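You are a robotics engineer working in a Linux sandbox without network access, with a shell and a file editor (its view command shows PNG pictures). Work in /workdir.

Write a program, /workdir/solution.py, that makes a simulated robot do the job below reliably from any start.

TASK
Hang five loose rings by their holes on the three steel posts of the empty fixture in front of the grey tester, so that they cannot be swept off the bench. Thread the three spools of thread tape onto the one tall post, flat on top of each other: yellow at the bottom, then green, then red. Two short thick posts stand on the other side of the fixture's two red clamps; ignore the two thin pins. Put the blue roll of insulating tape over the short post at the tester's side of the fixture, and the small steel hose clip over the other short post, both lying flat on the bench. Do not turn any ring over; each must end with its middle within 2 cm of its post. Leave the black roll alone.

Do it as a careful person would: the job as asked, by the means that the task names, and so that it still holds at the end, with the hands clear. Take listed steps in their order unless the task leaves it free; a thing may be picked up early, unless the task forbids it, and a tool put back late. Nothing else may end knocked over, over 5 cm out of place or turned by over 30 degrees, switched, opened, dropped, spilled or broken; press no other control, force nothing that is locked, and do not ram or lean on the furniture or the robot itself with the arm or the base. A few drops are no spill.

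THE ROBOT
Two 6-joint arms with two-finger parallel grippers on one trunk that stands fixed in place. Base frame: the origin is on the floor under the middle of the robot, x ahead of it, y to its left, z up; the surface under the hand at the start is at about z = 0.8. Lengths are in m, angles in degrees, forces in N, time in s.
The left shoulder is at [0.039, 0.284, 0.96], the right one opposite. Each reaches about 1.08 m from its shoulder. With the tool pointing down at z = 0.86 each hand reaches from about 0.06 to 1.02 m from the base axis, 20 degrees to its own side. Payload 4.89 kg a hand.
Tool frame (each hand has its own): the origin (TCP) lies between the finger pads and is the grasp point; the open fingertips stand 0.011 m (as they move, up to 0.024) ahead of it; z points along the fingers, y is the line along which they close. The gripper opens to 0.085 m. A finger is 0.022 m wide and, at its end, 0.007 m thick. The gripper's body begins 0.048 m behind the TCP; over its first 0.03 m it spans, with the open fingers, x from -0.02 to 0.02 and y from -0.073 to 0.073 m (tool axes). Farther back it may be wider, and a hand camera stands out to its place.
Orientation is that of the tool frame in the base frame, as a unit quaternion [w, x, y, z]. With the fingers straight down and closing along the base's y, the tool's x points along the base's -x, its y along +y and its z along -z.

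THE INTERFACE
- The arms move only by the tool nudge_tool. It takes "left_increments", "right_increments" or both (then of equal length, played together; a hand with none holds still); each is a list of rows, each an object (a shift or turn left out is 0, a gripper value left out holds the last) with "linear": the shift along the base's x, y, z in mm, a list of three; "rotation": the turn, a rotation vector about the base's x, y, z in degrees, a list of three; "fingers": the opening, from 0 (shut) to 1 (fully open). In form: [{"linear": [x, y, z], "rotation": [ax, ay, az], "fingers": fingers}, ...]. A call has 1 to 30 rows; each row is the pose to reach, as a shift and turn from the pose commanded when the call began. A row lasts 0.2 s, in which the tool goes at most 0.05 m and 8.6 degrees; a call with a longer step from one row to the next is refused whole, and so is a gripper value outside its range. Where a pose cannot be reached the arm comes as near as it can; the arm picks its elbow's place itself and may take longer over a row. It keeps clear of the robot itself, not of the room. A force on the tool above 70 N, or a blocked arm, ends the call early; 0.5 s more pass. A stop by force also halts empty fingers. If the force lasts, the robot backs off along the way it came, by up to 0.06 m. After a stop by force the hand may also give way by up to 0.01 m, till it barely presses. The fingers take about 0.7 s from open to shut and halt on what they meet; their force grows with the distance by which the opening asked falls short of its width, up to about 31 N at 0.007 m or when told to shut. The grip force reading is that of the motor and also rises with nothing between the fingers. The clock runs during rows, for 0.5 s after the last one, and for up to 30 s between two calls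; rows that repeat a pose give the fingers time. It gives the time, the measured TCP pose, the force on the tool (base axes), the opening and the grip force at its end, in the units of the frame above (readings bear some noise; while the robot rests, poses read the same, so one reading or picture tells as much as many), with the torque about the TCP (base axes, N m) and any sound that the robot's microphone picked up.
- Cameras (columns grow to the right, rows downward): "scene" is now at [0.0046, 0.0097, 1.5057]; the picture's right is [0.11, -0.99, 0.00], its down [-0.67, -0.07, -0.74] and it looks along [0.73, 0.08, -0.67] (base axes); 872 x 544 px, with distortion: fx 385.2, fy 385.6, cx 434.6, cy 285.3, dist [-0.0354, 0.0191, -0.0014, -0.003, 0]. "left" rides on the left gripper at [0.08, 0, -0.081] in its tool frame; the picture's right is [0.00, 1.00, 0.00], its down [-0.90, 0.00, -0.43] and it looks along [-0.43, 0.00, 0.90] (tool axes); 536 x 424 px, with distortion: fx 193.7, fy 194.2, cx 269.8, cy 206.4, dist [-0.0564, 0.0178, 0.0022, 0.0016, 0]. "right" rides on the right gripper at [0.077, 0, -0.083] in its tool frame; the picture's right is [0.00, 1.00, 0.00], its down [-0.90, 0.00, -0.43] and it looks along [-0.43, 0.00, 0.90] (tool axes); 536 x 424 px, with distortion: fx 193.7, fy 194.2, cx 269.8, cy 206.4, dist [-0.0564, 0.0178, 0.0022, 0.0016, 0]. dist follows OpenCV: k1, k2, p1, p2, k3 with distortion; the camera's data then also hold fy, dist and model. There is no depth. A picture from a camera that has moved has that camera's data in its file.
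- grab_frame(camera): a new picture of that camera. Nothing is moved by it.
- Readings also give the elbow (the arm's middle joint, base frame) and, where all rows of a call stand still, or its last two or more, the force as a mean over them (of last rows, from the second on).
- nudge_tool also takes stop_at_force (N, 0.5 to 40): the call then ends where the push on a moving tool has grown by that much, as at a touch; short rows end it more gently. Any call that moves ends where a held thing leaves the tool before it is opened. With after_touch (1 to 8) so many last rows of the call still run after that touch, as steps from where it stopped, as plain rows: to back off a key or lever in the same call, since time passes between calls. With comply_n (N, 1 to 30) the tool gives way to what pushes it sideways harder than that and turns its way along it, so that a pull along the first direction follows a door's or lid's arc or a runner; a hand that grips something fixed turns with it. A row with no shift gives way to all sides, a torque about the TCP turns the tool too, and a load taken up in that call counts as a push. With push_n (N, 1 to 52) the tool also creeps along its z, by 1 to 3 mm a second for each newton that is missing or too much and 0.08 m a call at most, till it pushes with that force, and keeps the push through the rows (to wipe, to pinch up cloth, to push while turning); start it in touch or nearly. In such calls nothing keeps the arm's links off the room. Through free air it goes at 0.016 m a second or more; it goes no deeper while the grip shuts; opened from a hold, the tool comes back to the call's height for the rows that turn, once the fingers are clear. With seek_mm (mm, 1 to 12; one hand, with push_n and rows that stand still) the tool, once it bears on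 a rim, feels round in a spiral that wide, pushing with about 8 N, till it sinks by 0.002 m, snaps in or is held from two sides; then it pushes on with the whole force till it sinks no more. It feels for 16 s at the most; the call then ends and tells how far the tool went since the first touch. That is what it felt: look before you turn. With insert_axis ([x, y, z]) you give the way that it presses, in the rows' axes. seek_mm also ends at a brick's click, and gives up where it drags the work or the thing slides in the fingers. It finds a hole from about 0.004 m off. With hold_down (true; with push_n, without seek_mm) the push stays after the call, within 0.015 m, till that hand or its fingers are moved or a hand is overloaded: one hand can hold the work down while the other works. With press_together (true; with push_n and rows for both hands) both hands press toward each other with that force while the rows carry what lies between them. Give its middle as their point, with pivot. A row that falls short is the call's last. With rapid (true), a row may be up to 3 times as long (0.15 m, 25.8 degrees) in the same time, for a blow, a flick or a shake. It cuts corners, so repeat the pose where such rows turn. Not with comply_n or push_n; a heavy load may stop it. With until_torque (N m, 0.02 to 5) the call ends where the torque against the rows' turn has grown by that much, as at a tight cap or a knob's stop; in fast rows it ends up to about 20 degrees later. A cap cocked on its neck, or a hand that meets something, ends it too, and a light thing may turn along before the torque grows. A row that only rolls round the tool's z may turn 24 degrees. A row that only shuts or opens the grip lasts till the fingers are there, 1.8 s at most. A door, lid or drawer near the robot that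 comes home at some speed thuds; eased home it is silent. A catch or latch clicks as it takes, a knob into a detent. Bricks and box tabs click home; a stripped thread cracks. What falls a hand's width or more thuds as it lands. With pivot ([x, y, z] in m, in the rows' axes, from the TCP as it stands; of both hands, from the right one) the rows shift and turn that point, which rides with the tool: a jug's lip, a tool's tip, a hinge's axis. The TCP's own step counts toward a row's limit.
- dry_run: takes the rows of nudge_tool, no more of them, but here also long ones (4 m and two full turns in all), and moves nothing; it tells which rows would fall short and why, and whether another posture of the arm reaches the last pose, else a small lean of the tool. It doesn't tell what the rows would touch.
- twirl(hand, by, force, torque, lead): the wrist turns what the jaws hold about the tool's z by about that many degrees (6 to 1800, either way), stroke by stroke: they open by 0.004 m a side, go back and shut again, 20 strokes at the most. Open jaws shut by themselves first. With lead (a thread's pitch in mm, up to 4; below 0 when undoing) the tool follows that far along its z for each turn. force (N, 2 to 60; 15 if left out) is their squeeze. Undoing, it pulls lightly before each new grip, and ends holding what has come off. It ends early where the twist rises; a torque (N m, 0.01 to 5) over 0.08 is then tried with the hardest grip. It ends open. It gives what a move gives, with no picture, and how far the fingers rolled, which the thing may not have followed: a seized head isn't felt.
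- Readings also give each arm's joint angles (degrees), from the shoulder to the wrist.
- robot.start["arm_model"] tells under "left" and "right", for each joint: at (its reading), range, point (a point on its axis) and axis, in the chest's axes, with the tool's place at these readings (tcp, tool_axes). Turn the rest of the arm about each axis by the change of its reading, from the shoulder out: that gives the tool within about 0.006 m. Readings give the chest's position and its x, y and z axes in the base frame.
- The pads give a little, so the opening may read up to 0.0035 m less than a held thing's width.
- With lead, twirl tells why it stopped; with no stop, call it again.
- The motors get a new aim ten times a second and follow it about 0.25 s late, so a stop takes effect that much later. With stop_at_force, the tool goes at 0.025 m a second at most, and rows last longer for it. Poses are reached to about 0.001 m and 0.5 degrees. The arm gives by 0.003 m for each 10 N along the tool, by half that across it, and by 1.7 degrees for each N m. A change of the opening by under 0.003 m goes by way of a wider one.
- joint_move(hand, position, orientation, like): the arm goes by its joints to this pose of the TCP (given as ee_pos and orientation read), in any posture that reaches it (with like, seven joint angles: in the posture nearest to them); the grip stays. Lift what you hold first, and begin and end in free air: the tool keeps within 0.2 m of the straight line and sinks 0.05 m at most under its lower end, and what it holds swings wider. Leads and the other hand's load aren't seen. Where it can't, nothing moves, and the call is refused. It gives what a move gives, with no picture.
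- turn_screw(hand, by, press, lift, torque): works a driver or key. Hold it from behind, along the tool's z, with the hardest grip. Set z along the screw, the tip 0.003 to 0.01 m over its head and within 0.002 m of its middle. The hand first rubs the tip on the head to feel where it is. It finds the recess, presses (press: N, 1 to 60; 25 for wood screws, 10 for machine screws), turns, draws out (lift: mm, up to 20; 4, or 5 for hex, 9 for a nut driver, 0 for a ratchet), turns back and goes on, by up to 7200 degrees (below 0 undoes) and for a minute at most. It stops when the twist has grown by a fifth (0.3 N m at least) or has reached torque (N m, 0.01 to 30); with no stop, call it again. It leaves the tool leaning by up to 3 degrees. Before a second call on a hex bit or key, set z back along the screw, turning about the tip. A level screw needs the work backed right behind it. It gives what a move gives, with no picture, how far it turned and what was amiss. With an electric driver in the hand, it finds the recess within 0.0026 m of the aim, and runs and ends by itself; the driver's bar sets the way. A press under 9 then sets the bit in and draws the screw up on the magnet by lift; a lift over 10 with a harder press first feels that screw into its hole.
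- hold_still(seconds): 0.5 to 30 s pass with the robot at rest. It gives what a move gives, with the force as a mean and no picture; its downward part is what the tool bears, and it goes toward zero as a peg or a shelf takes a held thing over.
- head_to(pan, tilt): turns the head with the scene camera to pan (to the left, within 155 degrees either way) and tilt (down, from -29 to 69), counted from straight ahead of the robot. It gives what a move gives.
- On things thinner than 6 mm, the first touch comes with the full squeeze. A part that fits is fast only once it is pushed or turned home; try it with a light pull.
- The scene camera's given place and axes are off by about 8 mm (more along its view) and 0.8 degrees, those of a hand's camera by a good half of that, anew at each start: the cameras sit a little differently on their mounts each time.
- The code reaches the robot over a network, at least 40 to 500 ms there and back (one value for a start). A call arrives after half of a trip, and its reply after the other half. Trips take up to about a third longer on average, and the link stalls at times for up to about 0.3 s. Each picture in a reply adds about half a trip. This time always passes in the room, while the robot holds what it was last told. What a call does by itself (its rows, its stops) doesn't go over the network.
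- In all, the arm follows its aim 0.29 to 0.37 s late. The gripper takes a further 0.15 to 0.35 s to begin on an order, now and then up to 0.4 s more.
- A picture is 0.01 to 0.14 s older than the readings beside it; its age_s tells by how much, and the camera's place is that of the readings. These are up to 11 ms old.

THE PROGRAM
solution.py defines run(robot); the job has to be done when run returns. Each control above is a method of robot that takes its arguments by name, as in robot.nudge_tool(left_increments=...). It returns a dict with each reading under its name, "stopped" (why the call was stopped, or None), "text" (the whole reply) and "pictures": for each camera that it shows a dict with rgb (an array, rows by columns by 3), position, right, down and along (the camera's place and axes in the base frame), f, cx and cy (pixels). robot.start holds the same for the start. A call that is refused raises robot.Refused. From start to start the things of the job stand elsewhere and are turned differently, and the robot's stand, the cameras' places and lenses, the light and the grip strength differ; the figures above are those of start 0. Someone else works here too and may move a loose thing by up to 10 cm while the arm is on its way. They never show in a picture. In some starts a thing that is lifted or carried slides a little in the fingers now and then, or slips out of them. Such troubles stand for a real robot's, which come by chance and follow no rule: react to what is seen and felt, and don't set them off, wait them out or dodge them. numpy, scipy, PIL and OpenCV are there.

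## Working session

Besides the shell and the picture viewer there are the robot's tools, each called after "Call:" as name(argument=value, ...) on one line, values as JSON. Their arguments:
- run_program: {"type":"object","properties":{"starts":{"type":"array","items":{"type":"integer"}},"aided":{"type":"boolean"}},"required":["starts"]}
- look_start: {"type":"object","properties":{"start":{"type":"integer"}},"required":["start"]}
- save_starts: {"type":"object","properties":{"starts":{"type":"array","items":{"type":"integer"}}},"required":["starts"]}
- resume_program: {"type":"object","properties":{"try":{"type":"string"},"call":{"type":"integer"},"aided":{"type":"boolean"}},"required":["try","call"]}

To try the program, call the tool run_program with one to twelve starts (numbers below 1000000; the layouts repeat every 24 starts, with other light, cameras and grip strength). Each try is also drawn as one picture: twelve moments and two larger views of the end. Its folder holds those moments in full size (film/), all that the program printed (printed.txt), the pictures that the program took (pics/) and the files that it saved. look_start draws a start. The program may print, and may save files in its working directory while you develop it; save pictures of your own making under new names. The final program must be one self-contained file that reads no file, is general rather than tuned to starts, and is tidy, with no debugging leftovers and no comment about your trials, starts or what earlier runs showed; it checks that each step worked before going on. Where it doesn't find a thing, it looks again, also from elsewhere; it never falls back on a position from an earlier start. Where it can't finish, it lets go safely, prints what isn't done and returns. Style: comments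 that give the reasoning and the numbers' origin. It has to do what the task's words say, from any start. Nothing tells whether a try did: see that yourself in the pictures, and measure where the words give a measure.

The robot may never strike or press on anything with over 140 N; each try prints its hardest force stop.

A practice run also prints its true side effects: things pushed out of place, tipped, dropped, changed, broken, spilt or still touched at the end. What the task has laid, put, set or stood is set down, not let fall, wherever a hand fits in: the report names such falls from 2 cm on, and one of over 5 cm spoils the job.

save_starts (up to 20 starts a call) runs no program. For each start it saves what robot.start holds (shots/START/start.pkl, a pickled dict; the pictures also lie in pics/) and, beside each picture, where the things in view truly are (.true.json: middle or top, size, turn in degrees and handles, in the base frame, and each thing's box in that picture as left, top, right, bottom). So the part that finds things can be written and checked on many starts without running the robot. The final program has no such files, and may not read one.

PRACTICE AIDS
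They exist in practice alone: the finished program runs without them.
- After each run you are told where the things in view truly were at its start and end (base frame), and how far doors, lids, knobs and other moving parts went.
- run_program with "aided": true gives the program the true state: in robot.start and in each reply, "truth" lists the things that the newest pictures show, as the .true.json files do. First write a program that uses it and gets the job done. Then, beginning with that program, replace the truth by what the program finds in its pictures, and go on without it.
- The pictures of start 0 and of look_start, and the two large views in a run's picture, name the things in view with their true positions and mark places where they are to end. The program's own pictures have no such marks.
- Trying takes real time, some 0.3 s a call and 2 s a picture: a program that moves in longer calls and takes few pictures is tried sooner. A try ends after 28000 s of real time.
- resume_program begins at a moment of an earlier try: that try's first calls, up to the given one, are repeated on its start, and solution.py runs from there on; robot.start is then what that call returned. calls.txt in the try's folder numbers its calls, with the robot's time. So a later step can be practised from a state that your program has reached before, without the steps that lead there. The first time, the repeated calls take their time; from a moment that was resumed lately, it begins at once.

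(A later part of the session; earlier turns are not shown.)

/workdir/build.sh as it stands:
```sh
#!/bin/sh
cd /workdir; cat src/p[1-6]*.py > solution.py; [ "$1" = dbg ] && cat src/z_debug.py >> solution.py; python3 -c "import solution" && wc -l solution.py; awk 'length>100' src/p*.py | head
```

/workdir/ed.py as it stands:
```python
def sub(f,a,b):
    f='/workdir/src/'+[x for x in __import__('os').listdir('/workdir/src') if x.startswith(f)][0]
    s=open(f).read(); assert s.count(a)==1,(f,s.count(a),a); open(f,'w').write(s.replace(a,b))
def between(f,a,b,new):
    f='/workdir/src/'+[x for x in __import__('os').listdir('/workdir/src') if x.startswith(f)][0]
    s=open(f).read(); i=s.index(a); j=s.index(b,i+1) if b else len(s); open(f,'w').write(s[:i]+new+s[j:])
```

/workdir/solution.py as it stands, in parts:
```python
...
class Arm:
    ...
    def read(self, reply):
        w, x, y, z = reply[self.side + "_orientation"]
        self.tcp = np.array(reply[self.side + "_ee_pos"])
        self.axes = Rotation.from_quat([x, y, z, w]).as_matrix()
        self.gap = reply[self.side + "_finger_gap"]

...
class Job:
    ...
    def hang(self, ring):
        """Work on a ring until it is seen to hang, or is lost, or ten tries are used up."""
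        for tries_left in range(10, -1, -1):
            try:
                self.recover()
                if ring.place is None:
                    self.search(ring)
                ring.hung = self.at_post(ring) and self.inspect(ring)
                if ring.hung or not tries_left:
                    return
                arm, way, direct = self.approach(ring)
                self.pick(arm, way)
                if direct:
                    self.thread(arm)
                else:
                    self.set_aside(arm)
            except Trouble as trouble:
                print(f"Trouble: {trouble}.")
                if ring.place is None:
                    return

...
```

Call:
run_program(starts=[20,28,33,36,38,42], aided=true)

```text
start 20: the program ran to its end; ended at 1163 s after 394 calls; force stops 0; side effects: clip tipped; picture: runs/016_start20/film.png
truly, at the start (base frame, m): hose clip middle [0.602, -0.16, 0.804], turned -71.0 degrees; blue bench top top [0.86, 0.02, 0.8], turned -90.0 degrees; insulating tape middle [0.413, -0.238, 0.809], turned 163.0 degrees; thread tape spool middle [0.423, 0.032, 0.807], turned -157.0 degrees; thread tape spool middle [0.347, -0.112, 0.807], turned 18.0 degrees; thread tape spool middle [0.498, 0.0, 0.807], turned -90.0 degrees; loose bypass pump outlet elbow middle [0.603, 0.271, 0.851], turned to 0.0 degrees (shut 0.0, open -90.0); pressure switch pump middle [0.664, -0.391, 0.847], turned -90.0 degrees; loose bypass pump inlet elbow middle [0.727, 0.271, 0.851], turned to 0.0 degrees (shut 0.0, open -90.0); loose switch pump outlet elbow middle [0.603, -0.464, 0.851], turned to 0.0 degrees (shut 0.0, open -90.0); red pump lead middle [0.739, -0.303, 0.806]; black pump lead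 middle [0.742, -0.297, 0.806]; test front clamp lever middle [0.645, 0.0, 0.851], turned to 42.0 degrees (shut 0.0, open 42.0); test front clamp arm middle [0.687, 0.0, 0.845], turned to 80.0 degrees (shut 0.0, open 80.0); bypass pump middle [0.665, 0.355, 0.847], turned -90.0 degrees; loose switch pump inlet elbow middle [0.727, -0.464, 0.851], turned to 0.0 degrees (shut 0.0, open -90.0)
truly, at the end (base frame, m): hose clip middle [0.7, -0.055, 0.812], turned -139.0 degrees; blue bench top top [0.86, 0.02, 0.8], turned -90.0 degrees; insulating tape middle [0.803, -0.054, 0.809], turned -142.0 degrees; thread tape spool middle [0.739, 0.097, 0.807], turned -157.0 degrees; thread tape spool middle [0.74, 0.097, 0.822], turned 18.0 degrees; thread tape spool middle [0.74, 0.097, 0.837], turned -89.0 degrees; red pump lead middle [0.427, 0.621, 0.806]; black pump lead middle [0.433, 0.625, 0.806]; long brass hose barb middle [0.596, -0.493, 0.851], turned 90.0 degrees; loose switch pump outlet elbow middle [0.603, -0.464, 0.851], turned to 0.0 degrees (shut 0.0, open -90.0); bay five pump connector middle [0.54, 0.599, 0.807], turned -13.0 degrees; pressure switch pump middle [0.442, 0.792, 0.847], turned 90.0 degrees; bay five rear clamp lever middle [0.524, 0.761, 0.857], turned to -0.0 degrees (shut 0.0, open 42.0); bay five rear clamp arm middle [0.497, 0.761, 0.824], turned to 0.0 degrees (shut 0.0, open 80.0); red switch wire middle [0.5, 0.792, 0.829]; pressure switch pump middle [0.664, -0.391, 0.847], turned -90.0 degrees
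truly, parts that move: loose bypass pump outlet elbow turns from 0 (shut) to -90 (open) degrees: 0 at the start, 0 to 0 on the way, 0 at the end; loose bypass pump inlet elbow turns from 0 (shut) to -90 (open) degrees: 0 at the start, 0 to 0 on the way, 0 at the end; loose switch pump outlet elbow turns from 0 (shut) to -90 (open) degrees: 0 at the start, 0 to 0 on the way, 0 at the end; test front clamp lever turns from 0 (shut) to 42 (open) degrees: 42 at the start, 42 to 42 on the way, 42 at the end; test front clamp arm turns from 0 (shut) to 80 (open) degrees: 80 at the start, 80 to 80 on the way, 80 at the end; loose switch pump inlet elbow turns from 0 (shut) to -90 (open) degrees: 0 at the start, 0 to 0 on the way, 0 at the end; test rear clamp arm turns from 0 (shut) to 80 (open) degrees: 80 at the start, 80 to 80 on the way, 80 at the end; test rear clamp lever turns from 0 (shut) to 42 (open) degrees: 42 at the start, 42 to 42 on the way, 42 at the end
stage 0 hose clip d 32 a 210 hung 72 s
stage 1 blue roll d 47 a 346 hung 44 s
stage 2 hose clip d 14 a 174 hung 78 s
stage 3 blue roll d 35 a 272 hung 46 s
Trouble: the hose clip is nowhere to be seen.
stage 4 hose clip d 20 a 196 NOT HUNG 168 s

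start 28: the program ran to its end; ended at 1454 s after 425 calls; force stops 0; side effects: clip tipped; picture: runs/016_start28/film.png
truly, at the start (base frame, m): hose clip middle [0.615, 0.021, 0.804], turned -102.0 degrees; blue bench top top [0.86, 0.12, 0.8], turned -90.0 degrees; insulating tape middle [0.437, 0.005, 0.809], turned 148.0 degrees; thread tape spool middle [0.512, 0.18, 0.807], turned -152.0 degrees; thread tape spool middle [0.544, 0.05, 0.807], turned -90.0 degrees; thread tape spool middle [0.634, 0.1, 0.807], turned -90.0 degrees; loose bypass pump outlet elbow middle [0.603, 0.371, 0.851], turned to 0.0 degrees (shut 0.0, open -90.0); bypass pump middle [0.665, 0.455, 0.847], turned -90.0 degrees; insulating tape middle [0.564, 0.26, 0.809], turned -90.0 degrees; loose bypass pump inlet elbow middle [0.727, 0.371, 0.851], turned to 0.0 degrees (shut 0.0, open -90.0); pressure switch pump middle [0.664, -0.291, 0.847], turned -90.0 degrees; loose switch pump outlet elbow middle [0.603, -0.364, 0.851], turned to 0.0 degrees (shut 0.0, open -90.0); red pump lead middle [0.739, -0.203, 0.806]; black pump lead middle [0.742, -0.197, 0.806]; long brass hose barb middle [0.596, -0.393, 0.851], turned 90.0 degrees; loose switch pump inlet elbow middle [0.727, -0.364, 0.851], turned to 0.0 degrees (shut 0.0, open -90.0)
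truly, at the end (base frame, m): hose clip middle [0.714, 0.045, 0.804], turned -100.0 degrees; blue bench top top [0.86, 0.12, 0.8], turned -90.0 degrees; insulating tape middle [0.803, 0.047, 0.809], turned -75.0 degrees; thread tape spool middle [0.739, 0.197, 0.807], turned -154.0 degrees; thread tape spool middle [0.74, 0.197, 0.822], turned -88.0 degrees; thread tape spool middle [0.743, 0.195, 0.837], turned -95.0 degrees; red pump lead middle [0.427, 0.721, 0.806]; black pump lead middle [0.433, 0.725, 0.806]; long brass hose barb middle [0.596, -0.393, 0.851], turned 90.0 degrees; loose bypass pump outlet elbow middle [0.603, 0.371, 0.851], turned to 0.0 degrees (shut 0.0, open -90.0); loose switch pump outlet elbow middle [0.603, -0.364, 0.851], turned to 0.0 degrees (shut 0.0, open -90.0); bay five pump connector middle [0.54, 0.699, 0.807], turned -13.0 degrees; bypass pump middle [0.665, 0.455, 0.847], turned -90.0 degrees; bay five front clamp lever middle [0.36, 0.861, 0.857], turned to -0.0 degrees (shut 0.0, open 42.0)
truly, parts that move: loose bypass pump outlet elbow turns from 0 (shut) to -90 (open) degrees: 0 at the start, 0 to 0 on the way, 0 at the end; loose bypass pump inlet elbow turns from 0 (shut) to -90 (open) degrees: 0 at the start, 0 to 0 on the way, 0 at the end; loose switch pump outlet elbow turns from 0 (shut) to -90 (open) degrees: 0 at the start, 0 to 0 on the way, 0 at the end; loose switch pump inlet elbow turns from 0 (shut) to -90 (open) degrees: 0 at the start, 0 to 0 on the way, 0 at the end; test front clamp lever turns from 0 (shut) to 42 (open) degrees: 42 at the start, 42 to 42 on the way, 42 at the end; test front clamp arm turns from 0 (shut) to 80 (open) degrees: 80 at the start, 80 to 80 on the way, 80 at the end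; test rear clamp arm turns from 0 (shut) to 80 (open) degrees: 80 at the start, 80 to 80 on the way, 80 at the end; test rear clamp lever turns from 0 (shut) to 42 (open) degrees: 42 at the start, 42 to 42 on the way, 42 at the end
Trouble: the hose clip is no longer between the fingers.
stage 0 hose clip d 36 a 194 hung 54 s
stage 1 blue roll d 19 a 249 hung 126 s
stage 2 hose clip d 17 a 171 hung 154 s
stage 3 blue roll d 19 a 159 hung 113 s
stage 4 hose clip d 21 a 177 hung 131 s

start 33: the program ran to its end; ended at 971 s after 307 calls; force stops 0; side effects: clip tipped; picture: runs/016_start33/film.png
truly, at the start (base frame, m): hose clip middle [0.62, -0.081, 0.804], turned 37.0 degrees; blue bench top top [0.91, 0.07, 0.8], turned -90.0 degrees; insulating tape middle [0.589, -0.268, 0.809], turned -31.0 degrees; thread tape spool middle [0.427, 0.003, 0.807], turned -4.0 degrees; thread tape spool middle [0.508, -0.071, 0.807], turned -127.0 degrees; thread tape spool middle [0.64, -0.018, 0.807], turned -90.0 degrees; loose bypass pump outlet elbow middle [0.653, 0.321, 0.851], turned to 0.0 degrees (shut 0.0, open -90.0); insulating tape middle [0.57, 0.142, 0.809], turned -90.0 degrees; pressure switch pump middle [0.714, -0.341, 0.847], turned -90.0 degrees; loose switch pump outlet elbow middle [0.653, -0.414, 0.851], turned to 0.0 degrees (shut 0.0, open -90.0); test front clamp lever middle [0.695, 0.05, 0.851], turned to 42.0 degrees (shut 0.0, open 42.0); long brass hose barb middle [0.646, -0.443, 0.851], turned 90.0 degrees; bypass pump middle [0.715, 0.405, 0.847], turned -90.0 degrees; loose bypass pump inlet elbow middle [0.777, 0.321, 0.851], turned to 0.0 degrees (shut 0.0, open -90.0); test front clamp arm middle [0.737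, 0.05, 0.845], turned to 80.0 degrees (shut 0.0, open 80.0); red pump lead middle [0.789, -0.253, 0.806]
truly, at the end (base frame, m): hose clip middle [0.739, 0.004, 0.813], turned -127.0 degrees; blue bench top top [0.91, 0.07, 0.8], turned -90.0 degrees; insulating tape middle [0.854, -0.002, 0.809], turned -81.0 degrees; thread tape spool middle [0.789, 0.148, 0.807], turned -4.0 degrees; thread tape spool middle [0.789, 0.148, 0.822], turned -127.0 degrees; thread tape spool middle [0.789, 0.147, 0.837], turned -90.0 degrees; red pump lead middle [0.477, 0.671, 0.806]; black pump lead middle [0.483, 0.675, 0.806]; bay five front clamp lever middle [0.41, 0.811, 0.857], turned to -0.0 degrees (shut 0.0, open 42.0); long brass hose barb middle [0.646, -0.443, 0.851], turned 90.0 degrees; bay five pump connector middle [0.59, 0.649, 0.807], turned -13.0 degrees; loose switch pump outlet elbow middle [0.653, -0.414, 0.851], turned to 0.0 degrees (shut 0.0, open -90.0); pressure switch pump middle [0.492, 0.842, 0.847], turned 90.0 degrees; loose bypass pump outlet elbow middle [0.653, 0.321, 0.851], turned to 0.0 degrees (shut 0.0, open -90.0); bay five rear clamp lever middle [0.574, 0.811, 0.857], turned to -0.0 degrees (shut 0.0, open 42.0)
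truly, parts that move: loose bypass pump outlet elbow turns from 0 (shut) to -90 (open) degrees: 0 at the start, 0 to 0 on the way, 0 at the end; loose switch pump outlet elbow turns from 0 (shut) to -90 (open) degrees: 0 at the start, 0 to 0 on the way, 0 at the end; test front clamp lever turns from 0 (shut) to 42 (open) degrees: 42 at the start, 42 to 42 on the way, 42 at the end; loose bypass pump inlet elbow turns from 0 (shut) to -90 (open) degrees: 0 at the start, 0 to 0 on the way, 0 at the end; test front clamp arm turns from 0 (shut) to 80 (open) degrees: 80 at the start, 80 to 80 on the way, 80 at the end; test rear clamp arm turns from 0 (shut) to 80 (open) degrees: 80 at the start, 80 to 80 on the way, 80 at the end; test rear clamp lever turns from 0 (shut) to 42 (open) degrees: 42 at the start, 42 to 42 on the way, 42 at the end; pump run switch turns from -18 (shut) to 18 (open) degrees: -18 at the start, -18 to -18 on the way, -18 at the end
Trouble: the green spool is no longer between the fingers.
Trouble: the hose clip is nowhere to be seen.
stage 0 hose clip d 13 a 197 NOT HUNG 185 s
stage 1 blue roll d 8 a 133 hung 14 s
stage 3 blue roll d 37 a 246 hung 45 s

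start 36: the program ran to its end; ended at 1438 s after 457 calls; force stops 0; side effects: clip tipped; picture: runs/016_start36/film.png
truly, at the start (base frame, m): hose clip middle [0.572, 0.03, 0.804], turned 157.0 degrees; blue bench top top [0.86, 0.12, 0.8], turned -90.0 degrees; insulating tape middle [0.469, -0.119, 0.809], turned 41.0 degrees; thread tape spool middle [0.394, 0.161, 0.807], turned 125.0 degrees; thread tape spool middle [0.422, 0.03, 0.807], turned 162.0 degrees; thread tape spool middle [0.561, 0.13, 0.807], turned 139.0 degrees; loose bypass pump outlet elbow middle [0.603, 0.371, 0.851], turned to 0.0 degrees (shut 0.0, open -90.0); bypass pump middle [0.665, 0.455, 0.847], turned -90.0 degrees; loose bypass pump inlet elbow middle [0.727, 0.371, 0.851], turned to 0.0 degrees (shut 0.0, open -90.0); pressure switch pump middle [0.664, -0.291, 0.847], turned -90.0 degrees; insulating tape middle [0.407, 0.26, 0.809], turned -90.0 degrees; loose switch pump outlet elbow middle [0.603, -0.364, 0.851], turned to 0.0 degrees (shut 0.0, open -90.0); loose bypass pump connector middle [0.773, 0.408, 0.807], turned -86.0 degrees; test front clamp lever middle [0.645, 0.1, 0.851], turned to 42.0 degrees (shut 0.0, open 42.0); long brass hose barb middle [0.596, -0.393, 0.851], turned 90.0 degrees; red pump lead middle [0.739, -0.203, 0.806]
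truly, at the end (base frame, m): hose clip middle [0.715, 0.045, 0.804], turned -96.0 degrees; blue bench top top [0.86, 0.12, 0.8], turned -90.0 degrees; insulating tape middle [0.803, 0.047, 0.809], turned -151.0 degrees; thread tape spool middle [0.74, 0.197, 0.807], turned 125.0 degrees; thread tape spool middle [0.739, 0.197, 0.822], turned 162.0 degrees; thread tape spool middle [0.74, 0.197, 0.837], turned 143.0 degrees; red pump lead middle [0.427, 0.721, 0.806]; long brass hose barb middle [0.596, -0.393, 0.851], turned 90.0 degrees; black pump lead middle [0.433, 0.725, 0.806]; loose bypass pump outlet elbow middle [0.603, 0.371, 0.851], turned to 0.0 degrees (shut 0.0, open -90.0); loose switch pump outlet elbow middle [0.603, -0.364, 0.851], turned to 0.0 degrees (shut 0.0, open -90.0); bay five pump connector middle [0.54, 0.699, 0.807], turned -13.0 degrees; insulating tape middle [0.407, 0.26, 0.809], turned -90.0 degrees; bypass pump middle [0.665, 0.455, 0.847], turned -90.0 degrees; bay five front clamp lever middle [0.36, 0.861, 0.857], turned to -0.0 degrees (shut 0.0, open 42.0)
truly, parts that move: loose bypass pump outlet elbow turns from 0 (shut) to -90 (open) degrees: 0 at the start, 0 to 0 on the way, 0 at the end; loose bypass pump inlet elbow turns from 0 (shut) to -90 (open) degrees: 0 at the start, 0 to 0 on the way, 0 at the end; loose switch pump outlet elbow turns from 0 (shut) to -90 (open) degrees: 0 at the start, 0 to 0 on the way, 0 at the end; test front clamp lever turns from 0 (shut) to 42 (open) degrees: 42 at the start, 42 to 42 on the way, 42 at the end; test front clamp arm turns from 0 (shut) to 80 (open) degrees: 80 at the start, 80 to 80 on the way, 80 at the end; test rear clamp arm turns from 0 (shut) to 80 (open) degrees: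 80 at the start, 80 to 80 on the way, 80 at the end; test rear clamp lever turns from 0 (shut) to 42 (open) degrees: 42 at the start, 42 to 42 on the way, 42 at the end; pump run switch turns from -18 (shut) to 18 (open) degrees: -18 at the start, -18 to -18 on the way, -18 at the end
Trouble: the red spool left the fingers.
Trouble: the red spool left the fingers.
stage 0 hose clip d 14 a 221 hung 117 s
staging failed the blue roll left the fingers
stage 1 blue roll d 38 a 235 hung 56 s
Trouble: the hose clip left the fingers.
stage 2 hose clip d 34 a 214 hung 90 s
stage 3 blue roll d 20 a 231 hung 124 s
Trouble: the hose clip left the fingers.
stage 4 hose clip d 14 a 165 hung 179 s

start 38: the program ran to its end; ended at 1222 s after 404 calls; force stops 0; side effects: clip tipped; picture: runs/016_start38/film.png
truly, at the start (base frame, m): hose clip middle [0.672, -0.071, 0.804], turned 28.0 degrees; blue bench top top [0.91, 0.02, 0.8], turned -90.0 degrees; insulating tape middle [0.577, -0.199, 0.809], turned -146.0 degrees; thread tape spool middle [0.449, 0.041, 0.807], turned -93.0 degrees; thread tape spool middle [0.466, -0.102, 0.807], turned -136.0 degrees; thread tape spool middle [0.637, 0.003, 0.807], turned -41.0 degrees; insulating tape middle [0.57, 0.19, 0.809], turned -90.0 degrees; loose bypass pump outlet elbow middle [0.653, 0.271, 0.851], turned to 0.0 degrees (shut 0.0, open -90.0); loose switch pump outlet elbow middle [0.653, -0.464, 0.851], turned to 0.0 degrees (shut 0.0, open -90.0); pressure switch pump middle [0.714, -0.391, 0.847], turned -90.0 degrees; long brass hose barb middle [0.646, -0.493, 0.851], turned 90.0 degrees; test front clamp lever middle [0.695, 0.0, 0.851], turned to 42.0 degrees (shut 0.0, open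 42.0); loose switch pump inlet elbow middle [0.777, -0.464, 0.851], turned to 0.0 degrees (shut 0.0, open -90.0); loose bypass pump inlet elbow middle [0.777, 0.271, 0.851], turned to 0.0 degrees (shut 0.0, open -90.0); test front clamp arm middle [0.737, 0.0, 0.845], turned to 80.0 degrees (shut 0.0, open 80.0); bypass pump middle [0.715, 0.355, 0.847], turned -90.0 degrees
truly, at the end (base frame, m): hose clip middle [0.764, -0.055, 0.804], turned -100.0 degrees; blue bench top top [0.91, 0.02, 0.8], turned -90.0 degrees; insulating tape middle [0.853, -0.053, 0.809], turned 44.0 degrees; thread tape spool middle [0.79, 0.099, 0.807], turned -93.0 degrees; thread tape spool middle [0.789, 0.098, 0.822], turned -133.0 degrees; thread tape spool middle [0.79, 0.098, 0.837], turned -41.0 degrees; red pump lead middle [0.477, 0.621, 0.806]; black pump lead middle [0.483, 0.625, 0.806]; long brass hose barb middle [0.646, -0.493, 0.851], turned 90.0 degrees; bay five pump connector middle [0.59, 0.599, 0.807], turned -13.0 degrees; loose switch pump outlet elbow middle [0.653, -0.464, 0.851], turned to 0.0 degrees (shut 0.0, open -90.0); pressure switch pump middle [0.492, 0.792, 0.847], turned 90.0 degrees; bay five rear clamp lever middle [0.574, 0.761, 0.857], turned to -0.0 degrees (shut 0.0, open 42.0); bay five rear clamp arm middle [0.547, 0.761, 0.824], turned to 0.0 degrees (shut 0.0, open 80.0)
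truly, parts that move: loose bypass pump outlet elbow turns from 0 (shut) to -90 (open) degrees: 0 at the start, 0 to 0 on the way, 0 at the end; loose switch pump outlet elbow turns from 0 (shut) to -90 (open) degrees: 0 at the start, 0 to 0 on the way, 0 at the end; test front clamp lever turns from 0 (shut) to 42 (open) degrees: 42 at the start, 42 to 42 on the way, 42 at the end; loose switch pump inlet elbow turns from 0 (shut) to -90 (open) degrees: 0 at the start, 0 to 0 on the way, 0 at the end; loose bypass pump inlet elbow turns from 0 (shut) to -90 (open) degrees: 0 at the start, 0 to 0 on the way, 0 at the end; test front clamp arm turns from 0 (shut) to 80 (open) degrees: 80 at the start, 80 to 80 on the way, 80 at the end; test rear clamp arm turns from 0 (shut) to 80 (open) degrees: 80 at the start, 80 to 80 on the way, 80 at the end; test rear clamp lever turns from 0 (shut) to 42 (open) degrees: 42 at the start, 42 to 42 on the way, 42 at the end
stage 0 hose clip d 23 a 177 hung 175 s
stage 1 blue roll d 40 a 217 hung 43 s
stage 2 hose clip d 21 a 182 hung 93 s
stage 3 blue roll d 25 a 201 hung 101 s
stage 4 hose clip d 31 a 229 hung 60 s

start 42: the program ran to its end; ended at 1281 s after 352 calls; force stops 0; side effects: none; picture: runs/016_start42/film.png
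truly, at the start (base frame, m): hose clip middle [0.617, -0.128, 0.804], turned -8.0 degrees; blue bench top top [0.91, 0.02, 0.8], turned -90.0 degrees; insulating tape middle [0.545, -0.139, 0.809], turned 112.0 degrees; thread tape spool middle [0.507, 0.143, 0.807], turned 24.0 degrees; thread tape spool middle [0.496, -0.021, 0.807], turned -97.0 degrees; thread tape spool middle [0.624, 0.046, 0.807], turned -13.0 degrees; loose bypass pump outlet elbow middle [0.653, 0.271, 0.851], turned to 0.0 degrees (shut 0.0, open -90.0); bypass pump middle [0.715, 0.355, 0.847], turned -90.0 degrees; loose bypass pump inlet elbow middle [0.777, 0.271, 0.851], turned to 0.0 degrees (shut 0.0, open -90.0); insulating tape middle [0.57, 0.268, 0.809], turned -90.0 degrees; pressure switch pump middle [0.714, -0.391, 0.847], turned -90.0 degrees; loose bypass pump connector middle [0.823, 0.308, 0.807], turned -86.0 degrees; loose switch pump outlet elbow middle [0.653, -0.464, 0.851], turned to 0.0 degrees (shut 0.0, open -90.0); red pump lead middle [0.789, 0.432, 0.806]; black pump lead middle [0.792, 0.438, 0.806]; test front clamp lever middle [0.695, 0.0, 0.851], turned to 42.0 degrees (shut 0.0, open 42.0)
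truly, at the end (base frame, m): hose clip middle [0.756, -0.02, 0.804], turned 55.0 degrees; blue bench top top [0.91, 0.02, 0.8], turned -90.0 degrees; insulating tape middle [0.852, -0.052, 0.809], turned 28.0 degrees; thread tape spool middle [0.789, 0.098, 0.807], turned 23.0 degrees; thread tape spool middle [0.79, 0.097, 0.822], turned -97.0 degrees; thread tape spool middle [0.789, 0.098, 0.837], turned -13.0 degrees; red pump lead middle [0.477, 0.621, 0.806]; black pump lead middle [0.483, 0.625, 0.806]; bay five front clamp lever middle [0.41, 0.761, 0.857], turned to -0.0 degrees (shut 0.0, open 42.0); bay five front clamp arm middle [0.438, 0.761, 0.824], turned to 0.0 degrees (shut 0.0, open 80.0); long brass hose barb middle [0.646, -0.493, 0.851], turned 90.0 degrees; bay five pump connector middle [0.59, 0.599, 0.807], turned -13.0 degrees; pressure switch pump middle [0.492, 0.792, 0.847], turned 90.0 degrees; loose switch pump outlet elbow middle [0.653, -0.464, 0.851], turned to 0.0 degrees (shut 0.0, open -90.0); bay five rear clamp lever middle [0.574, 0.761, 0.857], turned to -0.0 degrees (shut 0.0, open 42.0); bay five rear clamp arm middle [0.547, 0.761, 0.824], turned to 0.0 degrees (shut 0.0, open 80.0)
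truly, parts that move: loose bypass pump outlet elbow turns from 0 (shut) to -90 (open) degrees: 0 at the start, 0 to 0 on the way, 0 at the end; loose bypass pump inlet elbow turns from 0 (shut) to -90 (open) degrees: 0 at the start, 0 to 0 on the way, 0 at the end; loose switch pump outlet elbow turns from 0 (shut) to -90 (open) degrees: 0 at the start, 0 to 0 on the way, 0 at the end; test front clamp lever turns from 0 (shut) to 42 (open) degrees: 42 at the start, 42 to 42 on the way, 42 at the end; test front clamp arm turns from 0 (shut) to 80 (open) degrees: 80 at the start, 80 to 80 on the way, 80 at the end; test rear clamp arm turns from 0 (shut) to 80 (open) degrees: 80 at the start, 80 to 80 on the way, 80 at the end; test rear clamp lever turns from 0 (shut) to 42 (open) degrees: 42 at the start, 42 to 42 on the way, 42 at the end; voltage dial turns from 0 (shut) to 240 (open) degrees: 0 at the start, 0 to 0 on the way, 0 at the end
stage 0 hose clip d 33 a 198 hung 66 s
stage 1 blue roll d 50 a 167 hung 82 s
Trouble: no hand can get at the hose clip.
Trouble: no hand can get at the hose clip.
Trouble: no hand can get at the hose clip.
Trouble: no hand can get at the hose clip.
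Trouble: no hand can get at the hose clip.
Trouble: no hand can get at the hose clip.
Trouble: no hand can get at the hose clip.
Trouble: no hand can get at the hose clip.
Trouble: no hand can get at the hose clip.
Trouble: no hand can get at the hose clip.
stage 2 hose clip d 19 a 126 NOT HUNG 352 s
stage 3 blue roll d 30 a 320 hung 49 s
```

```bash
cd /workdir && python3 - <<'E'
from ed import *
sub('p6', '''    except Trouble as trouble:
        print(f"Stopped: {trouble}.")
''', '''    except Exception as trouble:  # whatever went wrong, the hands must still let go and leave
        print(f"Stopped: {trouble}.")
''')
E
./build.sh; python3 -m pyflakes solution.py 2>&1 | head; grep -nE "open\(|pickle|imwrite|truth|_log|debug|TODO|trial|start [0-9]|earlier" solution.py; python3 - <<'E'
import ast,re
s=open('/workdir/solution.py').read(); t=ast.parse(s)
names=[n.name for n in ast.walk(t) if isinstance(n,(ast.FunctionDef,ast.ClassDef))]
names+=[x.id for n in t.body if isinstance(n,ast.Assign) for tg in n.targets for x in ast.walk(tg) if isinstance(x,ast.Name)]
names+=[a.name for n in t.body if isinstance(n,ast.ImportFrom) for a in n.names]
print([n for n in set(names) if len(re.findall(r'\b'+n+r'\b',s))<2])
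E
tail -32 solution.py; md5sum solution.py
```

```text
1385 solution.py
python3.13: No module named pyflakes
[]
                if ring.place is None:
                    return

    def hang_all(self):
        """Hang the rings in their order; a second round sees that each is still in its place."""
        for ring in 2 * self.wanted:
            covered = any(other.under is ring and self.at_post(other) for other in self.wanted)
            if not covered and (ring.under is None or ring.under.hung):
                self.hang(ring)

    def finish(self):
        """Leave the hands empty and clear, whatever has happened."""
        for arm in self.arms:
            try:
                if arm.load:
                    self.put_down(arm)
                self.park(arm)
            except Trouble as trouble:
                print(f"Trouble: {trouble}.")


def run(robot):
    job = Job(robot)
    try:
        job.survey()
        job.hang_all()
        job.recover()
    except Exception as trouble:  # whatever went wrong, the hands must still let go and leave
        print(f"Stopped: {trouble}.")
    job.finish()
    left = [ring.name for ring in job.wanted if not ring.hung]
    print(f"Not hung: {', '.join(left)}." if left else "All five rings hang on their posts.")
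50e4f738ea05f558a576623dbab4b590  solution.py
```

Call:
run_program(starts=[2400,2401,2402,2403,2404,2405,2406,2407,2408,2409,2410,2411])

```text
start 2400: the program ran to its end; ended at 620 s after 180 calls; force stops 0; side effects: none; picture: runs/017_start2400/film.png
truly, at the start (base frame, m): hose clip middle [0.695, -0.126, 0.804], turned 37.0 degrees; blue bench top top [0.96, 0.07, 0.8], turned -90.0 degrees; insulating tape middle [0.521, -0.113, 0.809], turned 59.0 degrees; thread tape spool middle [0.634, 0.164, 0.807], turned 113.0 degrees; thread tape spool middle [0.701, -0.034, 0.807], turned -154.0 degrees; thread tape spool middle [0.717, 0.077, 0.807], turned 125.0 degrees; loose bypass pump outlet elbow middle [0.703, 0.321, 0.851], turned to 0.0 degrees (shut 0.0, open -90.0); bypass pump middle [0.765, 0.405, 0.847], turned -90.0 degrees; loose bypass pump inlet elbow middle [0.827, 0.321, 0.851], turned to 0.0 degrees (shut 0.0, open -90.0); loose switch pump outlet elbow middle [0.703, -0.414, 0.851], turned to 0.0 degrees (shut 0.0, open -90.0); long brass hose barb middle [0.696, -0.443, 0.851], turned 90.0 degrees; pressure switch pump middle [0.764, -0.341, 0.847], turned -90.0 degrees; insulating tape middle [0.62, 0.243, 0.809], turned -90.0 degrees; loose bypass pump connector middle [0.873, 0.358, 0.807], turned -86.0 degrees; red pump lead middle [0.839, 0.482, 0.806]; black pump lead middle [0.842, 0.488, 0.806]
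truly, at the end (base frame, m): hose clip middle [0.817, -0.006, 0.804], turned -100.0 degrees; blue bench top top [0.96, 0.07, 0.8], turned -90.0 degrees; insulating tape middle [0.903, -0.003, 0.809], turned 79.0 degrees; thread tape spool middle [0.839, 0.148, 0.807], turned 118.0 degrees; thread tape spool middle [0.839, 0.148, 0.822], turned -153.0 degrees; thread tape spool middle [0.839, 0.147, 0.837], turned 126.0 degrees; red pump lead middle [0.527, 0.671, 0.806]; black pump lead middle [0.533, 0.675, 0.806]; bay five front clamp lever middle [0.46, 0.811, 0.857], turned to -0.0 degrees (shut 0.0, open 42.0); bay five front clamp arm middle [0.488, 0.811, 0.824], turned to 0.0 degrees (shut 0.0, open 80.0); long brass hose barb middle [0.696, -0.443, 0.851], turned 90.0 degrees; bay five pump connector middle [0.64, 0.649, 0.807], turned -13.0 degrees; loose switch pump outlet elbow middle [0.703, -0.414, 0.851], turned to 0.0 degrees (shut 0.0, open -90.0)
truly, parts that move: loose bypass pump outlet elbow turns from 0 (shut) to -90 (open) degrees: 0 at the start, 0 to 0 on the way, 0 at the end; loose bypass pump inlet elbow turns from 0 (shut) to -90 (open) degrees: 0 at the start, 0 to 0 on the way, 0 at the end; loose switch pump outlet elbow turns from 0 (shut) to -90 (open) degrees: 0 at the start, 0 to 0 on the way, 0 at the end; test front clamp lever turns from 0 (shut) to 42 (open) degrees: 42 at the start, 42 to 42 on the way, 42 at the end; test front clamp arm turns from 0 (shut) to 80 (open) degrees: 80 at the start, 80 to 80 on the way, 80 at the end; test rear clamp arm turns from 0 (shut) to 80 (open) degrees: 80 at the start, 80 to 80 on the way, 80 at the end; test rear clamp lever turns from 0 (shut) to 42 (open) degrees: 42 at the start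, 42 to 42 on the way, 42 at the end; pump run switch turns from -18 (shut) to 18 (open) degrees: -18 at the start, -18 to -18 on the way, -18 at the end
All five rings hang on their posts.

start 2401: the program ran to its end; ended at 711 s after 211 calls; force stops 0; side effects: none; picture: runs/017_start2401/film.png
truly, at the start (base frame, m): hose clip middle [0.666, -0.147, 0.804], turned -56.0 degrees; blue bench top top [0.96, 0.07, 0.8], turned -90.0 degrees; insulating tape middle [0.552, -0.273, 0.809], turned 166.0 degrees; thread tape spool middle [0.554, 0.025, 0.807], turned -44.0 degrees; thread tape spool middle [0.498, -0.106, 0.807], turned 93.0 degrees; thread tape spool middle [0.681, -0.025, 0.807], turned 94.0 degrees; loose bypass pump outlet elbow middle [0.703, 0.321, 0.851], turned to 0.0 degrees (shut 0.0, open -90.0); insulating tape middle [0.62, 0.15, 0.809], turned -90.0 degrees; loose switch pump outlet elbow middle [0.703, -0.414, 0.851], turned to 0.0 degrees (shut 0.0, open -90.0); long brass hose barb middle [0.696, -0.443, 0.851], turned 90.0 degrees; pressure switch pump middle [0.764, -0.341, 0.847], turned -90.0 degrees; test front clamp lever middle [0.745, 0.05, 0.851], turned to 42.0 degrees (shut 0.0, open 42.0); bypass pump middle [0.765, 0.405, 0.847], turned -90.0 degrees; loose bypass pump inlet elbow middle [0.827, 0.321, 0.851], turned to 0.0 degrees (shut 0.0, open -90.0); test front clamp arm middle [0.787, 0.05, 0.845], turned to 80.0 degrees (shut 0.0, open 80.0); loose switch pump inlet elbow middle [0.827, -0.414, 0.851], turned to 0.0 degrees (shut 0.0, open -90.0)
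truly, at the end (base frame, m): hose clip middle [0.817, -0.006, 0.804], turned -90.0 degrees; blue bench top top [0.96, 0.07, 0.8], turned -90.0 degrees; insulating tape middle [0.903, -0.003, 0.809], turned -176.0 degrees; thread tape spool middle [0.84, 0.147, 0.807], turned -28.0 degrees; thread tape spool middle [0.84, 0.146, 0.822], turned 93.0 degrees; thread tape spool middle [0.84, 0.147, 0.837], turned 94.0 degrees; red pump lead middle [0.527, 0.671, 0.806]; black pump lead middle [0.533, 0.675, 0.806]; bay five front clamp lever middle [0.46, 0.811, 0.857], turned to -0.0 degrees (shut 0.0, open 42.0); bay five front clamp arm middle [0.488, 0.811, 0.824], turned to 0.0 degrees (shut 0.0, open 80.0); bay five pump connector middle [0.64, 0.649, 0.807], turned -13.0 degrees; long brass hose barb middle [0.696, -0.443, 0.851], turned 90.0 degrees
truly, parts that move: loose bypass pump outlet elbow turns from 0 (shut) to -90 (open) degrees: 0 at the start, 0 to 0 on the way, 0 at the end; loose switch pump outlet elbow turns from 0 (shut) to -90 (open) degrees: 0 at the start, 0 to 0 on the way, 0 at the end; test front clamp lever turns from 0 (shut) to 42 (open) degrees: 42 at the start, 42 to 42 on the way, 42 at the end; loose bypass pump inlet elbow turns from 0 (shut) to -90 (open) degrees: 0 at the start, 0 to 0 on the way, 0 at the end; test front clamp arm turns from 0 (shut) to 80 (open) degrees: 80 at the start, 80 to 80 on the way, 80 at the end; loose switch pump inlet elbow turns from 0 (shut) to -90 (open) degrees: 0 at the start, 0 to 0 on the way, 0 at the end; test rear clamp arm turns from 0 (shut) to 80 (open) degrees: 80 at the start, 80 to 80 on the way, 80 at the end; test rear clamp lever turns from 0 (shut) to 42 (open) degrees: 42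 at the start, 42 to 42 on the way, 42 at the end
Trouble: the blue roll left the fingers.
Trouble: the blue roll left the fingers.
All five rings hang on their posts.

start 2402: the program ran to its end; ended at 657 s after 197 calls; force stops 0; side effects: none; picture: runs/017_start2402/film.png
truly, at the start (base frame, m): hose clip middle [0.635, -0.148, 0.804], turned -36.0 degrees; blue bench top top [0.91, 0.12, 0.8], turned -90.0 degrees; insulating tape middle [0.549, -0.114, 0.809], turned 128.0 degrees; thread tape spool middle [0.508, 0.097, 0.807], turned -125.0 degrees; thread tape spool middle [0.442, -0.065, 0.807], turned -73.0 degrees; thread tape spool middle [0.645, -0.003, 0.807], turned -139.0 degrees; insulating tape middle [0.57, 0.184, 0.809], turned -90.0 degrees; loose switch pump outlet elbow middle [0.653, -0.364, 0.851], turned to 0.0 degrees (shut 0.0, open -90.0); long brass hose barb middle [0.646, -0.393, 0.851], turned 90.0 degrees; pressure switch pump middle [0.714, -0.291, 0.847], turned -90.0 degrees; test front clamp lever middle [0.695, 0.1, 0.851], turned to 42.0 degrees (shut 0.0, open 42.0); test front clamp arm middle [0.737, 0.1, 0.845], turned to 80.0 degrees (shut 0.0, open 80.0); loose bypass pump outlet elbow middle [0.653, 0.371, 0.851], turned to 0.0 degrees (shut 0.0, open -90.0); loose switch pump inlet elbow middle [0.777, -0.364, 0.851], turned to 0.0 degrees (shut 0.0, open -90.0); long brass hose barb middle [0.784, -0.393, 0.851], turned 90.0 degrees; red pump lead middle [0.789, -0.203, 0.806]
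truly, at the end (base frame, m): hose clip middle [0.767, 0.045, 0.804], turned -99.0 degrees; blue bench top top [0.91, 0.12, 0.8], turned -90.0 degrees; insulating tape middle [0.854, 0.046, 0.809], turned 159.0 degrees; thread tape spool middle [0.792, 0.195, 0.807], turned -118.0 degrees; thread tape spool middle [0.789, 0.198, 0.822], turned -80.0 degrees; thread tape spool middle [0.79, 0.196, 0.837], turned -158.0 degrees; red pump lead middle [0.477, 0.721, 0.806]; black pump lead middle [0.483, 0.725, 0.806]; long brass hose barb middle [0.646, -0.393, 0.851], turned 90.0 degrees; loose bypass pump outlet elbow middle [0.653, 0.371, 0.851], turned to 0.0 degrees (shut 0.0, open -90.0); bay five pump connector middle [0.59, 0.699, 0.807], turned -13.0 degrees; loose switch pump outlet elbow middle [0.653, -0.364, 0.851], turned to 0.0 degrees (shut 0.0, open -90.0); bay five front clamp lever middle [0.41, 0.861, 0.857], turned to -0.0 degrees (shut 0.0, open 42.0)
truly, parts that move: loose switch pump outlet elbow turns from 0 (shut) to -90 (open) degrees: 0 at the start, 0 to 0 on the way, 0 at the end; test front clamp lever turns from 0 (shut) to 42 (open) degrees: 42 at the start, 42 to 42 on the way, 42 at the end; test front clamp arm turns from 0 (shut) to 80 (open) degrees: 80 at the start, 80 to 80 on the way, 80 at the end; loose bypass pump outlet elbow turns from 0 (shut) to -90 (open) degrees: 0 at the start, 0 to 0 on the way, 0 at the end; loose switch pump inlet elbow turns from 0 (shut) to -90 (open) degrees: 0 at the start, 0 to 0 on the way, 0 at the end; loose bypass pump inlet elbow turns from 0 (shut) to -90 (open) degrees: 0 at the start, 0 to 0 on the way, 0 at the end; test rear clamp arm turns from 0 (shut) to 80 (open) degrees: 80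 at the start, 80 to 80 on the way, 80 at the end; test rear clamp lever turns from 0 (shut) to 42 (open) degrees: 42 at the start, 42 to 42 on the way, 42 at the end
Trouble: the yellow spool left the fingers.
Trouble: the green spool left the fingers.
All five rings hang on their posts.

start 2403: the program ran to its end; ended at 579 s after 184 calls; force stops 0; side effects: none; picture: runs/017_start2403/film.png
truly, at the start (base frame, m): hose clip middle [0.68, -0.053, 0.804], turned -110.0 degrees; blue bench top top [0.91, 0.07, 0.8], turned -90.0 degrees; insulating tape middle [0.526, -0.116, 0.809], turned -92.0 degrees; thread tape spool middle [0.434, 0.195, 0.807], turned -110.0 degrees; thread tape spool middle [0.543, 0.074, 0.807], turned -6.0 degrees; thread tape spool middle [0.63, 0.106, 0.807], turned -57.0 degrees; bypass pump middle [0.715, 0.405, 0.847], turned -90.0 degrees; loose bypass pump outlet elbow middle [0.653, 0.321, 0.851], turned to 0.0 degrees (shut 0.0, open -90.0); loose bypass pump inlet elbow middle [0.777, 0.321, 0.851], turned to 0.0 degrees (shut 0.0, open -90.0); pressure switch pump middle [0.714, -0.341, 0.847], turned -90.0 degrees; red pump lead middle [0.789, 0.482, 0.806]; black pump lead middle [0.792, 0.488, 0.806]; loose bypass pump connector middle [0.823, 0.358, 0.807], turned -86.0 degrees; insulating tape middle [0.57, 0.314, 0.809], turned -90.0 degrees; loose switch pump outlet elbow middle [0.653, -0.414, 0.851], turned to 0.0 degrees (shut 0.0, open -90.0); long brass hose barb middle [0.646, -0.443, 0.851], turned 90.0 degrees
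truly, at the end (base frame, m): hose clip middle [0.767, -0.006, 0.804], turned -100.0 degrees; blue bench top top [0.91, 0.07, 0.8], turned -90.0 degrees; insulating tape middle [0.854, -0.004, 0.809], turned -62.0 degrees; thread tape spool middle [0.788, 0.147, 0.807], turned -110.0 degrees; thread tape spool middle [0.79, 0.147, 0.822], turned -5.0 degrees; thread tape spool middle [0.79, 0.148, 0.837], turned -56.0 degrees; red pump lead middle [0.477, 0.671, 0.806]; black pump lead middle [0.483, 0.675, 0.806]; bay five front clamp lever middle [0.41, 0.811, 0.857], turned to -0.0 degrees (shut 0.0, open 42.0); long brass hose barb middle [0.646, -0.443, 0.851], turned 90.0 degrees; bay five pump connector middle [0.59, 0.649, 0.807], turned -13.0 degrees; loose switch pump outlet elbow middle [0.653, -0.414, 0.851], turned to 0.0 degrees (shut 0.0, open -90.0); bay five front clamp arm middle [0.438, 0.811, 0.824], turned to 0.0 degrees (shut 0.0, open 80.0); insulating tape middle [0.57, 0.314, 0.809], turned -90.0 degrees; pressure switch pump middle [0.492, 0.842, 0.847], turned 90.0 degrees; loose bypass pump outlet elbow middle [0.653, 0.321, 0.851], turned to 0.0 degrees (shut 0.0, open -90.0)
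truly, parts that move: loose bypass pump outlet elbow turns from 0 (shut) to -90 (open) degrees: 0 at the start, 0 to 0 on the way, 0 at the end; loose bypass pump inlet elbow turns from 0 (shut) to -90 (open) degrees: 0 at the start, 0 to 0 on the way, 0 at the end; loose switch pump outlet elbow turns from 0 (shut) to -90 (open) degrees: 0 at the start, 0 to 0 on the way, 0 at the end; test front clamp lever turns from 0 (shut) to 42 (open) degrees: 42 at the start, 42 to 42 on the way, 42 at the end; test front clamp arm turns from 0 (shut) to 80 (open) degrees: 80 at the start, 80 to 80 on the way, 80 at the end; test rear clamp arm turns from 0 (shut) to 80 (open) degrees: 80 at the start, 80 to 80 on the way, 80 at the end; test rear clamp lever turns from 0 (shut) to 42 (open) degrees: 42 at the start, 42 to 42 on the way, 42 at the end; pump run switch turns from -18 (shut) to 18 (open) degrees: -18 at the start, -18 to -18 on the way, -18 at the end
All five rings hang on their posts.

start 2404: the program ran to its end; ended at 662 s after 184 calls; force stops 0; side effects: none; picture: runs/017_start2404/film.png
truly, at the start (base frame, m): hose clip middle [0.615, 0.021, 0.804], turned -102.0 degrees; blue bench top top [0.86, 0.12, 0.8], turned -90.0 degrees; insulating tape middle [0.437, 0.005, 0.809], turned 148.0 degrees; thread tape spool middle [0.512, 0.18, 0.807], turned -152.0 degrees; thread tape spool middle [0.544, 0.05, 0.807], turned -90.0 degrees; thread tape spool middle [0.634, 0.1, 0.807], turned -90.0 degrees; loose bypass pump outlet elbow middle [0.603, 0.371, 0.851], turned to 0.0 degrees (shut 0.0, open -90.0); insulating tape middle [0.564, 0.26, 0.809], turned -90.0 degrees; loose bypass pump inlet elbow middle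 [0.727, 0.371, 0.851], turned to 0.0 degrees (shut 0.0, open -90.0); pressure switch pump middle [0.664, -0.291, 0.847], turned -90.0 degrees; bypass pump middle [0.665, 0.455, 0.847], turned -90.0 degrees; test front clamp lever middle [0.645, 0.1, 0.851], turned to 42.0 degrees (shut 0.0, open 42.0); loose switch pump outlet elbow middle [0.603, -0.364, 0.851], turned to 0.0 degrees (shut 0.0, open -90.0); test front clamp arm middle [0.687, 0.1, 0.845], turned to 80.0 degrees (shut 0.0, open 80.0); long brass hose barb middle [0.596, -0.393, 0.851], turned 90.0 degrees; red pump lead middle [0.739, -0.203, 0.806]
truly, at the end (base frame, m): hose clip middle [0.716, 0.044, 0.804], turned -101.0 degrees; blue bench top top [0.86, 0.12, 0.8], turned -90.0 degrees; insulating tape middle [0.804, 0.047, 0.809], turned 178.0 degrees; thread tape spool middle [0.739, 0.198, 0.807], turned -152.0 degrees; thread tape spool middle [0.739, 0.197, 0.822], turned -89.0 degrees; thread tape spool middle [0.743, 0.197, 0.837], turned -91.0 degrees; red pump lead middle [0.427, 0.721, 0.806]; long brass hose barb middle [0.596, -0.393, 0.851], turned 90.0 degrees; black pump lead middle [0.433, 0.725, 0.806]; loose bypass pump outlet elbow middle [0.603, 0.371, 0.851], turned to 0.0 degrees (shut 0.0, open -90.0); loose switch pump outlet elbow middle [0.603, -0.364, 0.851], turned to 0.0 degrees (shut 0.0, open -90.0); bay five pump connector middle [0.54, 0.699, 0.807], turned -13.0 degrees; bypass pump middle [0.665, 0.455, 0.847], turned -90.0 degrees
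truly, parts that move: loose bypass pump outlet elbow turns from 0 (shut) to -90 (open) degrees: 0 at the start, 0 to 0 on the way, 0 at the end; loose bypass pump inlet elbow turns from 0 (shut) to -90 (open) degrees: 0 at the start, 0 to 0 on the way, 0 at the end; test front clamp lever turns from 0 (shut) to 42 (open) degrees: 42 at the start, 42 to 42 on the way, 42 at the end; loose switch pump outlet elbow turns from 0 (shut) to -90 (open) degrees: 0 at the start, 0 to 0 on the way, 0 at the end; test front clamp arm turns from 0 (shut) to 80 (open) degrees: 80 at the start, 80 to 80 on the way, 80 at the end; test rear clamp arm turns from 0 (shut) to 80 (open) degrees: 80 at the start, 80 to 80 on the way, 80 at the end; test rear clamp lever turns from 0 (shut) to 42 (open) degrees: 42 at the start, 42 to 42 on the way, 42 at the end; vent button slides from 0 (shut) to 2 (open) mm: -0 at the start, -0 to -0 on the way, -0 at the end
All five rings hang on their posts.

start 2405: the program ran to its end; ended at 612 s after 181 calls; force stops 0; side effects: none; picture: runs/017_start2405/film.png
truly, at the start (base frame, m): hose clip middle [0.716, -0.05, 0.804], turned -25.0 degrees; blue bench top top [0.96, 0.07, 0.8], turned -90.0 degrees; insulating tape middle [0.641, -0.018, 0.809], turned -76.0 degrees; thread tape spool middle [0.575, 0.198, 0.807], turned -37.0 degrees; thread tape spool middle [0.528, 0.08, 0.807], turned -12.0 degrees; thread tape spool middle [0.7, 0.127, 0.807], turned -173.0 degrees; loose bypass pump outlet elbow middle [0.703, 0.321, 0.851], turned to 0.0 degrees (shut 0.0, open -90.0); insulating tape middle [0.62, 0.351, 0.809], turned -90.0 degrees; bypass pump middle [0.765, 0.405, 0.847], turned -90.0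 degrees; loose bypass pump inlet elbow middle [0.827, 0.321, 0.851], turned to 0.0 degrees (shut 0.0, open -90.0); test front clamp lever middle [0.745, 0.05, 0.851], turned to 42.0 degrees (shut 0.0, open 42.0); pressure switch pump middle [0.764, -0.341, 0.847], turned -90.0 degrees; loose switch pump outlet elbow middle [0.703, -0.414, 0.851], turned to 0.0 degrees (shut 0.0, open -90.0); test front clamp arm middle [0.787, 0.05, 0.845], turned to 80.0 degrees (shut 0.0, open 80.0); long brass hose barb middle [0.696, -0.443, 0.851], turned 90.0 degrees; loose bypass pump connector middle [0.873, 0.358, 0.807], turned -86.0 degrees
truly, at the end (base frame, m): hose clip middle [0.817, -0.006, 0.804], turned -99.0 degrees; blue bench top top [0.96, 0.07, 0.8], turned -90.0 degrees; insulating tape middle [0.904, -0.002, 0.809], turned -56.0 degrees; thread tape spool middle [0.839, 0.148, 0.807], turned -36.0 degrees; thread tape spool middle [0.84, 0.147, 0.822], turned -12.0 degrees; thread tape spool middle [0.839, 0.148, 0.837], turned -173.0 degrees; red pump lead middle [0.527, 0.671, 0.806]; black pump lead middle [0.533, 0.675, 0.806]; bay five front clamp lever middle [0.46, 0.811, 0.857], turned to -0.0 degrees (shut 0.0, open 42.0); bay five front clamp arm middle [0.488, 0.811, 0.824], turned to 0.0 degrees (shut 0.0, open 80.0); long brass hose barb middle [0.696, -0.443, 0.851], turned 90.0 degrees; insulating tape middle [0.62, 0.351, 0.809], turned -90.0 degrees; bay five pump connector middle [0.64, 0.649, 0.807], turned -13.0 degrees; loose switch pump outlet elbow middle [0.703, -0.414, 0.851], turned to 0.0 degrees (shut 0.0, open -90.0)
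truly, parts that move: loose bypass pump outlet elbow turns from 0 (shut) to -90 (open) degrees: 0 at the start, 0 to 0 on the way, 0 at the end; loose bypass pump inlet elbow turns from 0 (shut) to -90 (open) degrees: 0 at the start, 0 to 0 on the way, 0 at the end; test front clamp lever turns from 0 (shut) to 42 (open) degrees: 42 at the start, 42 to 42 on the way, 42 at the end; loose switch pump outlet elbow turns from 0 (shut) to -90 (open) degrees: 0 at the start, 0 to 0 on the way, 0 at the end; test front clamp arm turns from 0 (shut) to 80 (open) degrees: 80 at the start, 80 to 80 on the way, 80 at the end; test rear clamp arm turns from 0 (shut) to 80 (open) degrees: 80 at the start, 80 to 80 on the way, 80 at the end; test rear clamp lever turns from 0 (shut) to 42 (open) degrees: 42 at the start, 42 to 42 on the way, 42 at the end; pump run switch turns from -18 (shut) to 18 (open) degrees: -18 at the start, -18 to -18 on the way, -18 at the end
All five rings hang on their posts.

start 2406: the program ran to its end; ended at 661 s after 209 calls; force stops 0; side effects: none; picture: runs/017_start2406/film.png
truly, at the start (base frame, m): hose clip middle [0.471, -0.122, 0.804], turned -90.0 degrees; blue bench top top [0.86, 0.02, 0.8], turned -90.0 degrees; insulating tape middle [0.439, -0.198, 0.809], turned -167.0 degrees; thread tape spool middle [0.35, 0.06, 0.807], turned -47.0 degrees; thread tape spool middle [0.37, -0.073, 0.807], turned -28.0 degrees; thread tape spool middle [0.46, 0.0, 0.807], turned -90.0 degrees; pressure switch pump middle [0.664, -0.391, 0.847], turned -90.0 degrees; loose switch pump inlet elbow middle [0.727, -0.464, 0.851], turned to 0.0 degrees (shut 0.0, open -90.0); loose switch pump outlet elbow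 middle [0.603, -0.464, 0.851], turned to 0.0 degrees (shut 0.0, open -90.0); red pump lead middle [0.739, -0.303, 0.806]; black pump lead middle [0.742, -0.297, 0.806]; long brass hose barb middle [0.734, -0.493, 0.851], turned 90.0 degrees; long brass hose barb middle [0.596, -0.493, 0.851], turned 90.0 degrees; loose switch pump connector middle [0.773, -0.427, 0.807], turned -86.0 degrees; loose bypass pump outlet elbow middle [0.603, 0.271, 0.851], turned to 0.0 degrees (shut 0.0, open -90.0); green suction coupling middle [0.845, -0.232, 0.811], turned 4.0 degrees
truly, at the end (base frame, m): hose clip middle [0.717, -0.055, 0.804], turned -100.0 degrees; blue bench top top [0.86, 0.02, 0.8], turned -90.0 degrees; insulating tape middle [0.803, -0.053, 0.809], turned -136.0 degrees; thread tape spool middle [0.739, 0.097, 0.807], turned -47.0 degrees; thread tape spool middle [0.739, 0.097, 0.822], turned -40.0 degrees; thread tape spool middle [0.74, 0.097, 0.837], turned -88.0 degrees; red pump lead middle [0.427, 0.621, 0.806]; black pump lead middle [0.433, 0.625, 0.806]; long brass hose barb middle [0.596, -0.493, 0.851], turned 90.0 degrees; loose switch pump outlet elbow middle [0.603, -0.464, 0.851], turned to 0.0 degrees (shut 0.0, open -90.0); bay five pump connector middle [0.54, 0.599, 0.807], turned -13.0 degrees; pressure switch pump middle [0.442, 0.792, 0.847], turned 90.0 degrees; bay five rear clamp lever middle [0.524, 0.761, 0.857], turned to -0.0 degrees (shut 0.0, open 42.0); bay five rear clamp arm middle [0.497, 0.761, 0.824], turned to 0.0 degrees (shut 0.0, open 80.0); red switch wire middle [0.5, 0.792, 0.829]; pressure switch pump middle [0.664, -0.391, 0.847], turned -90.0 degrees
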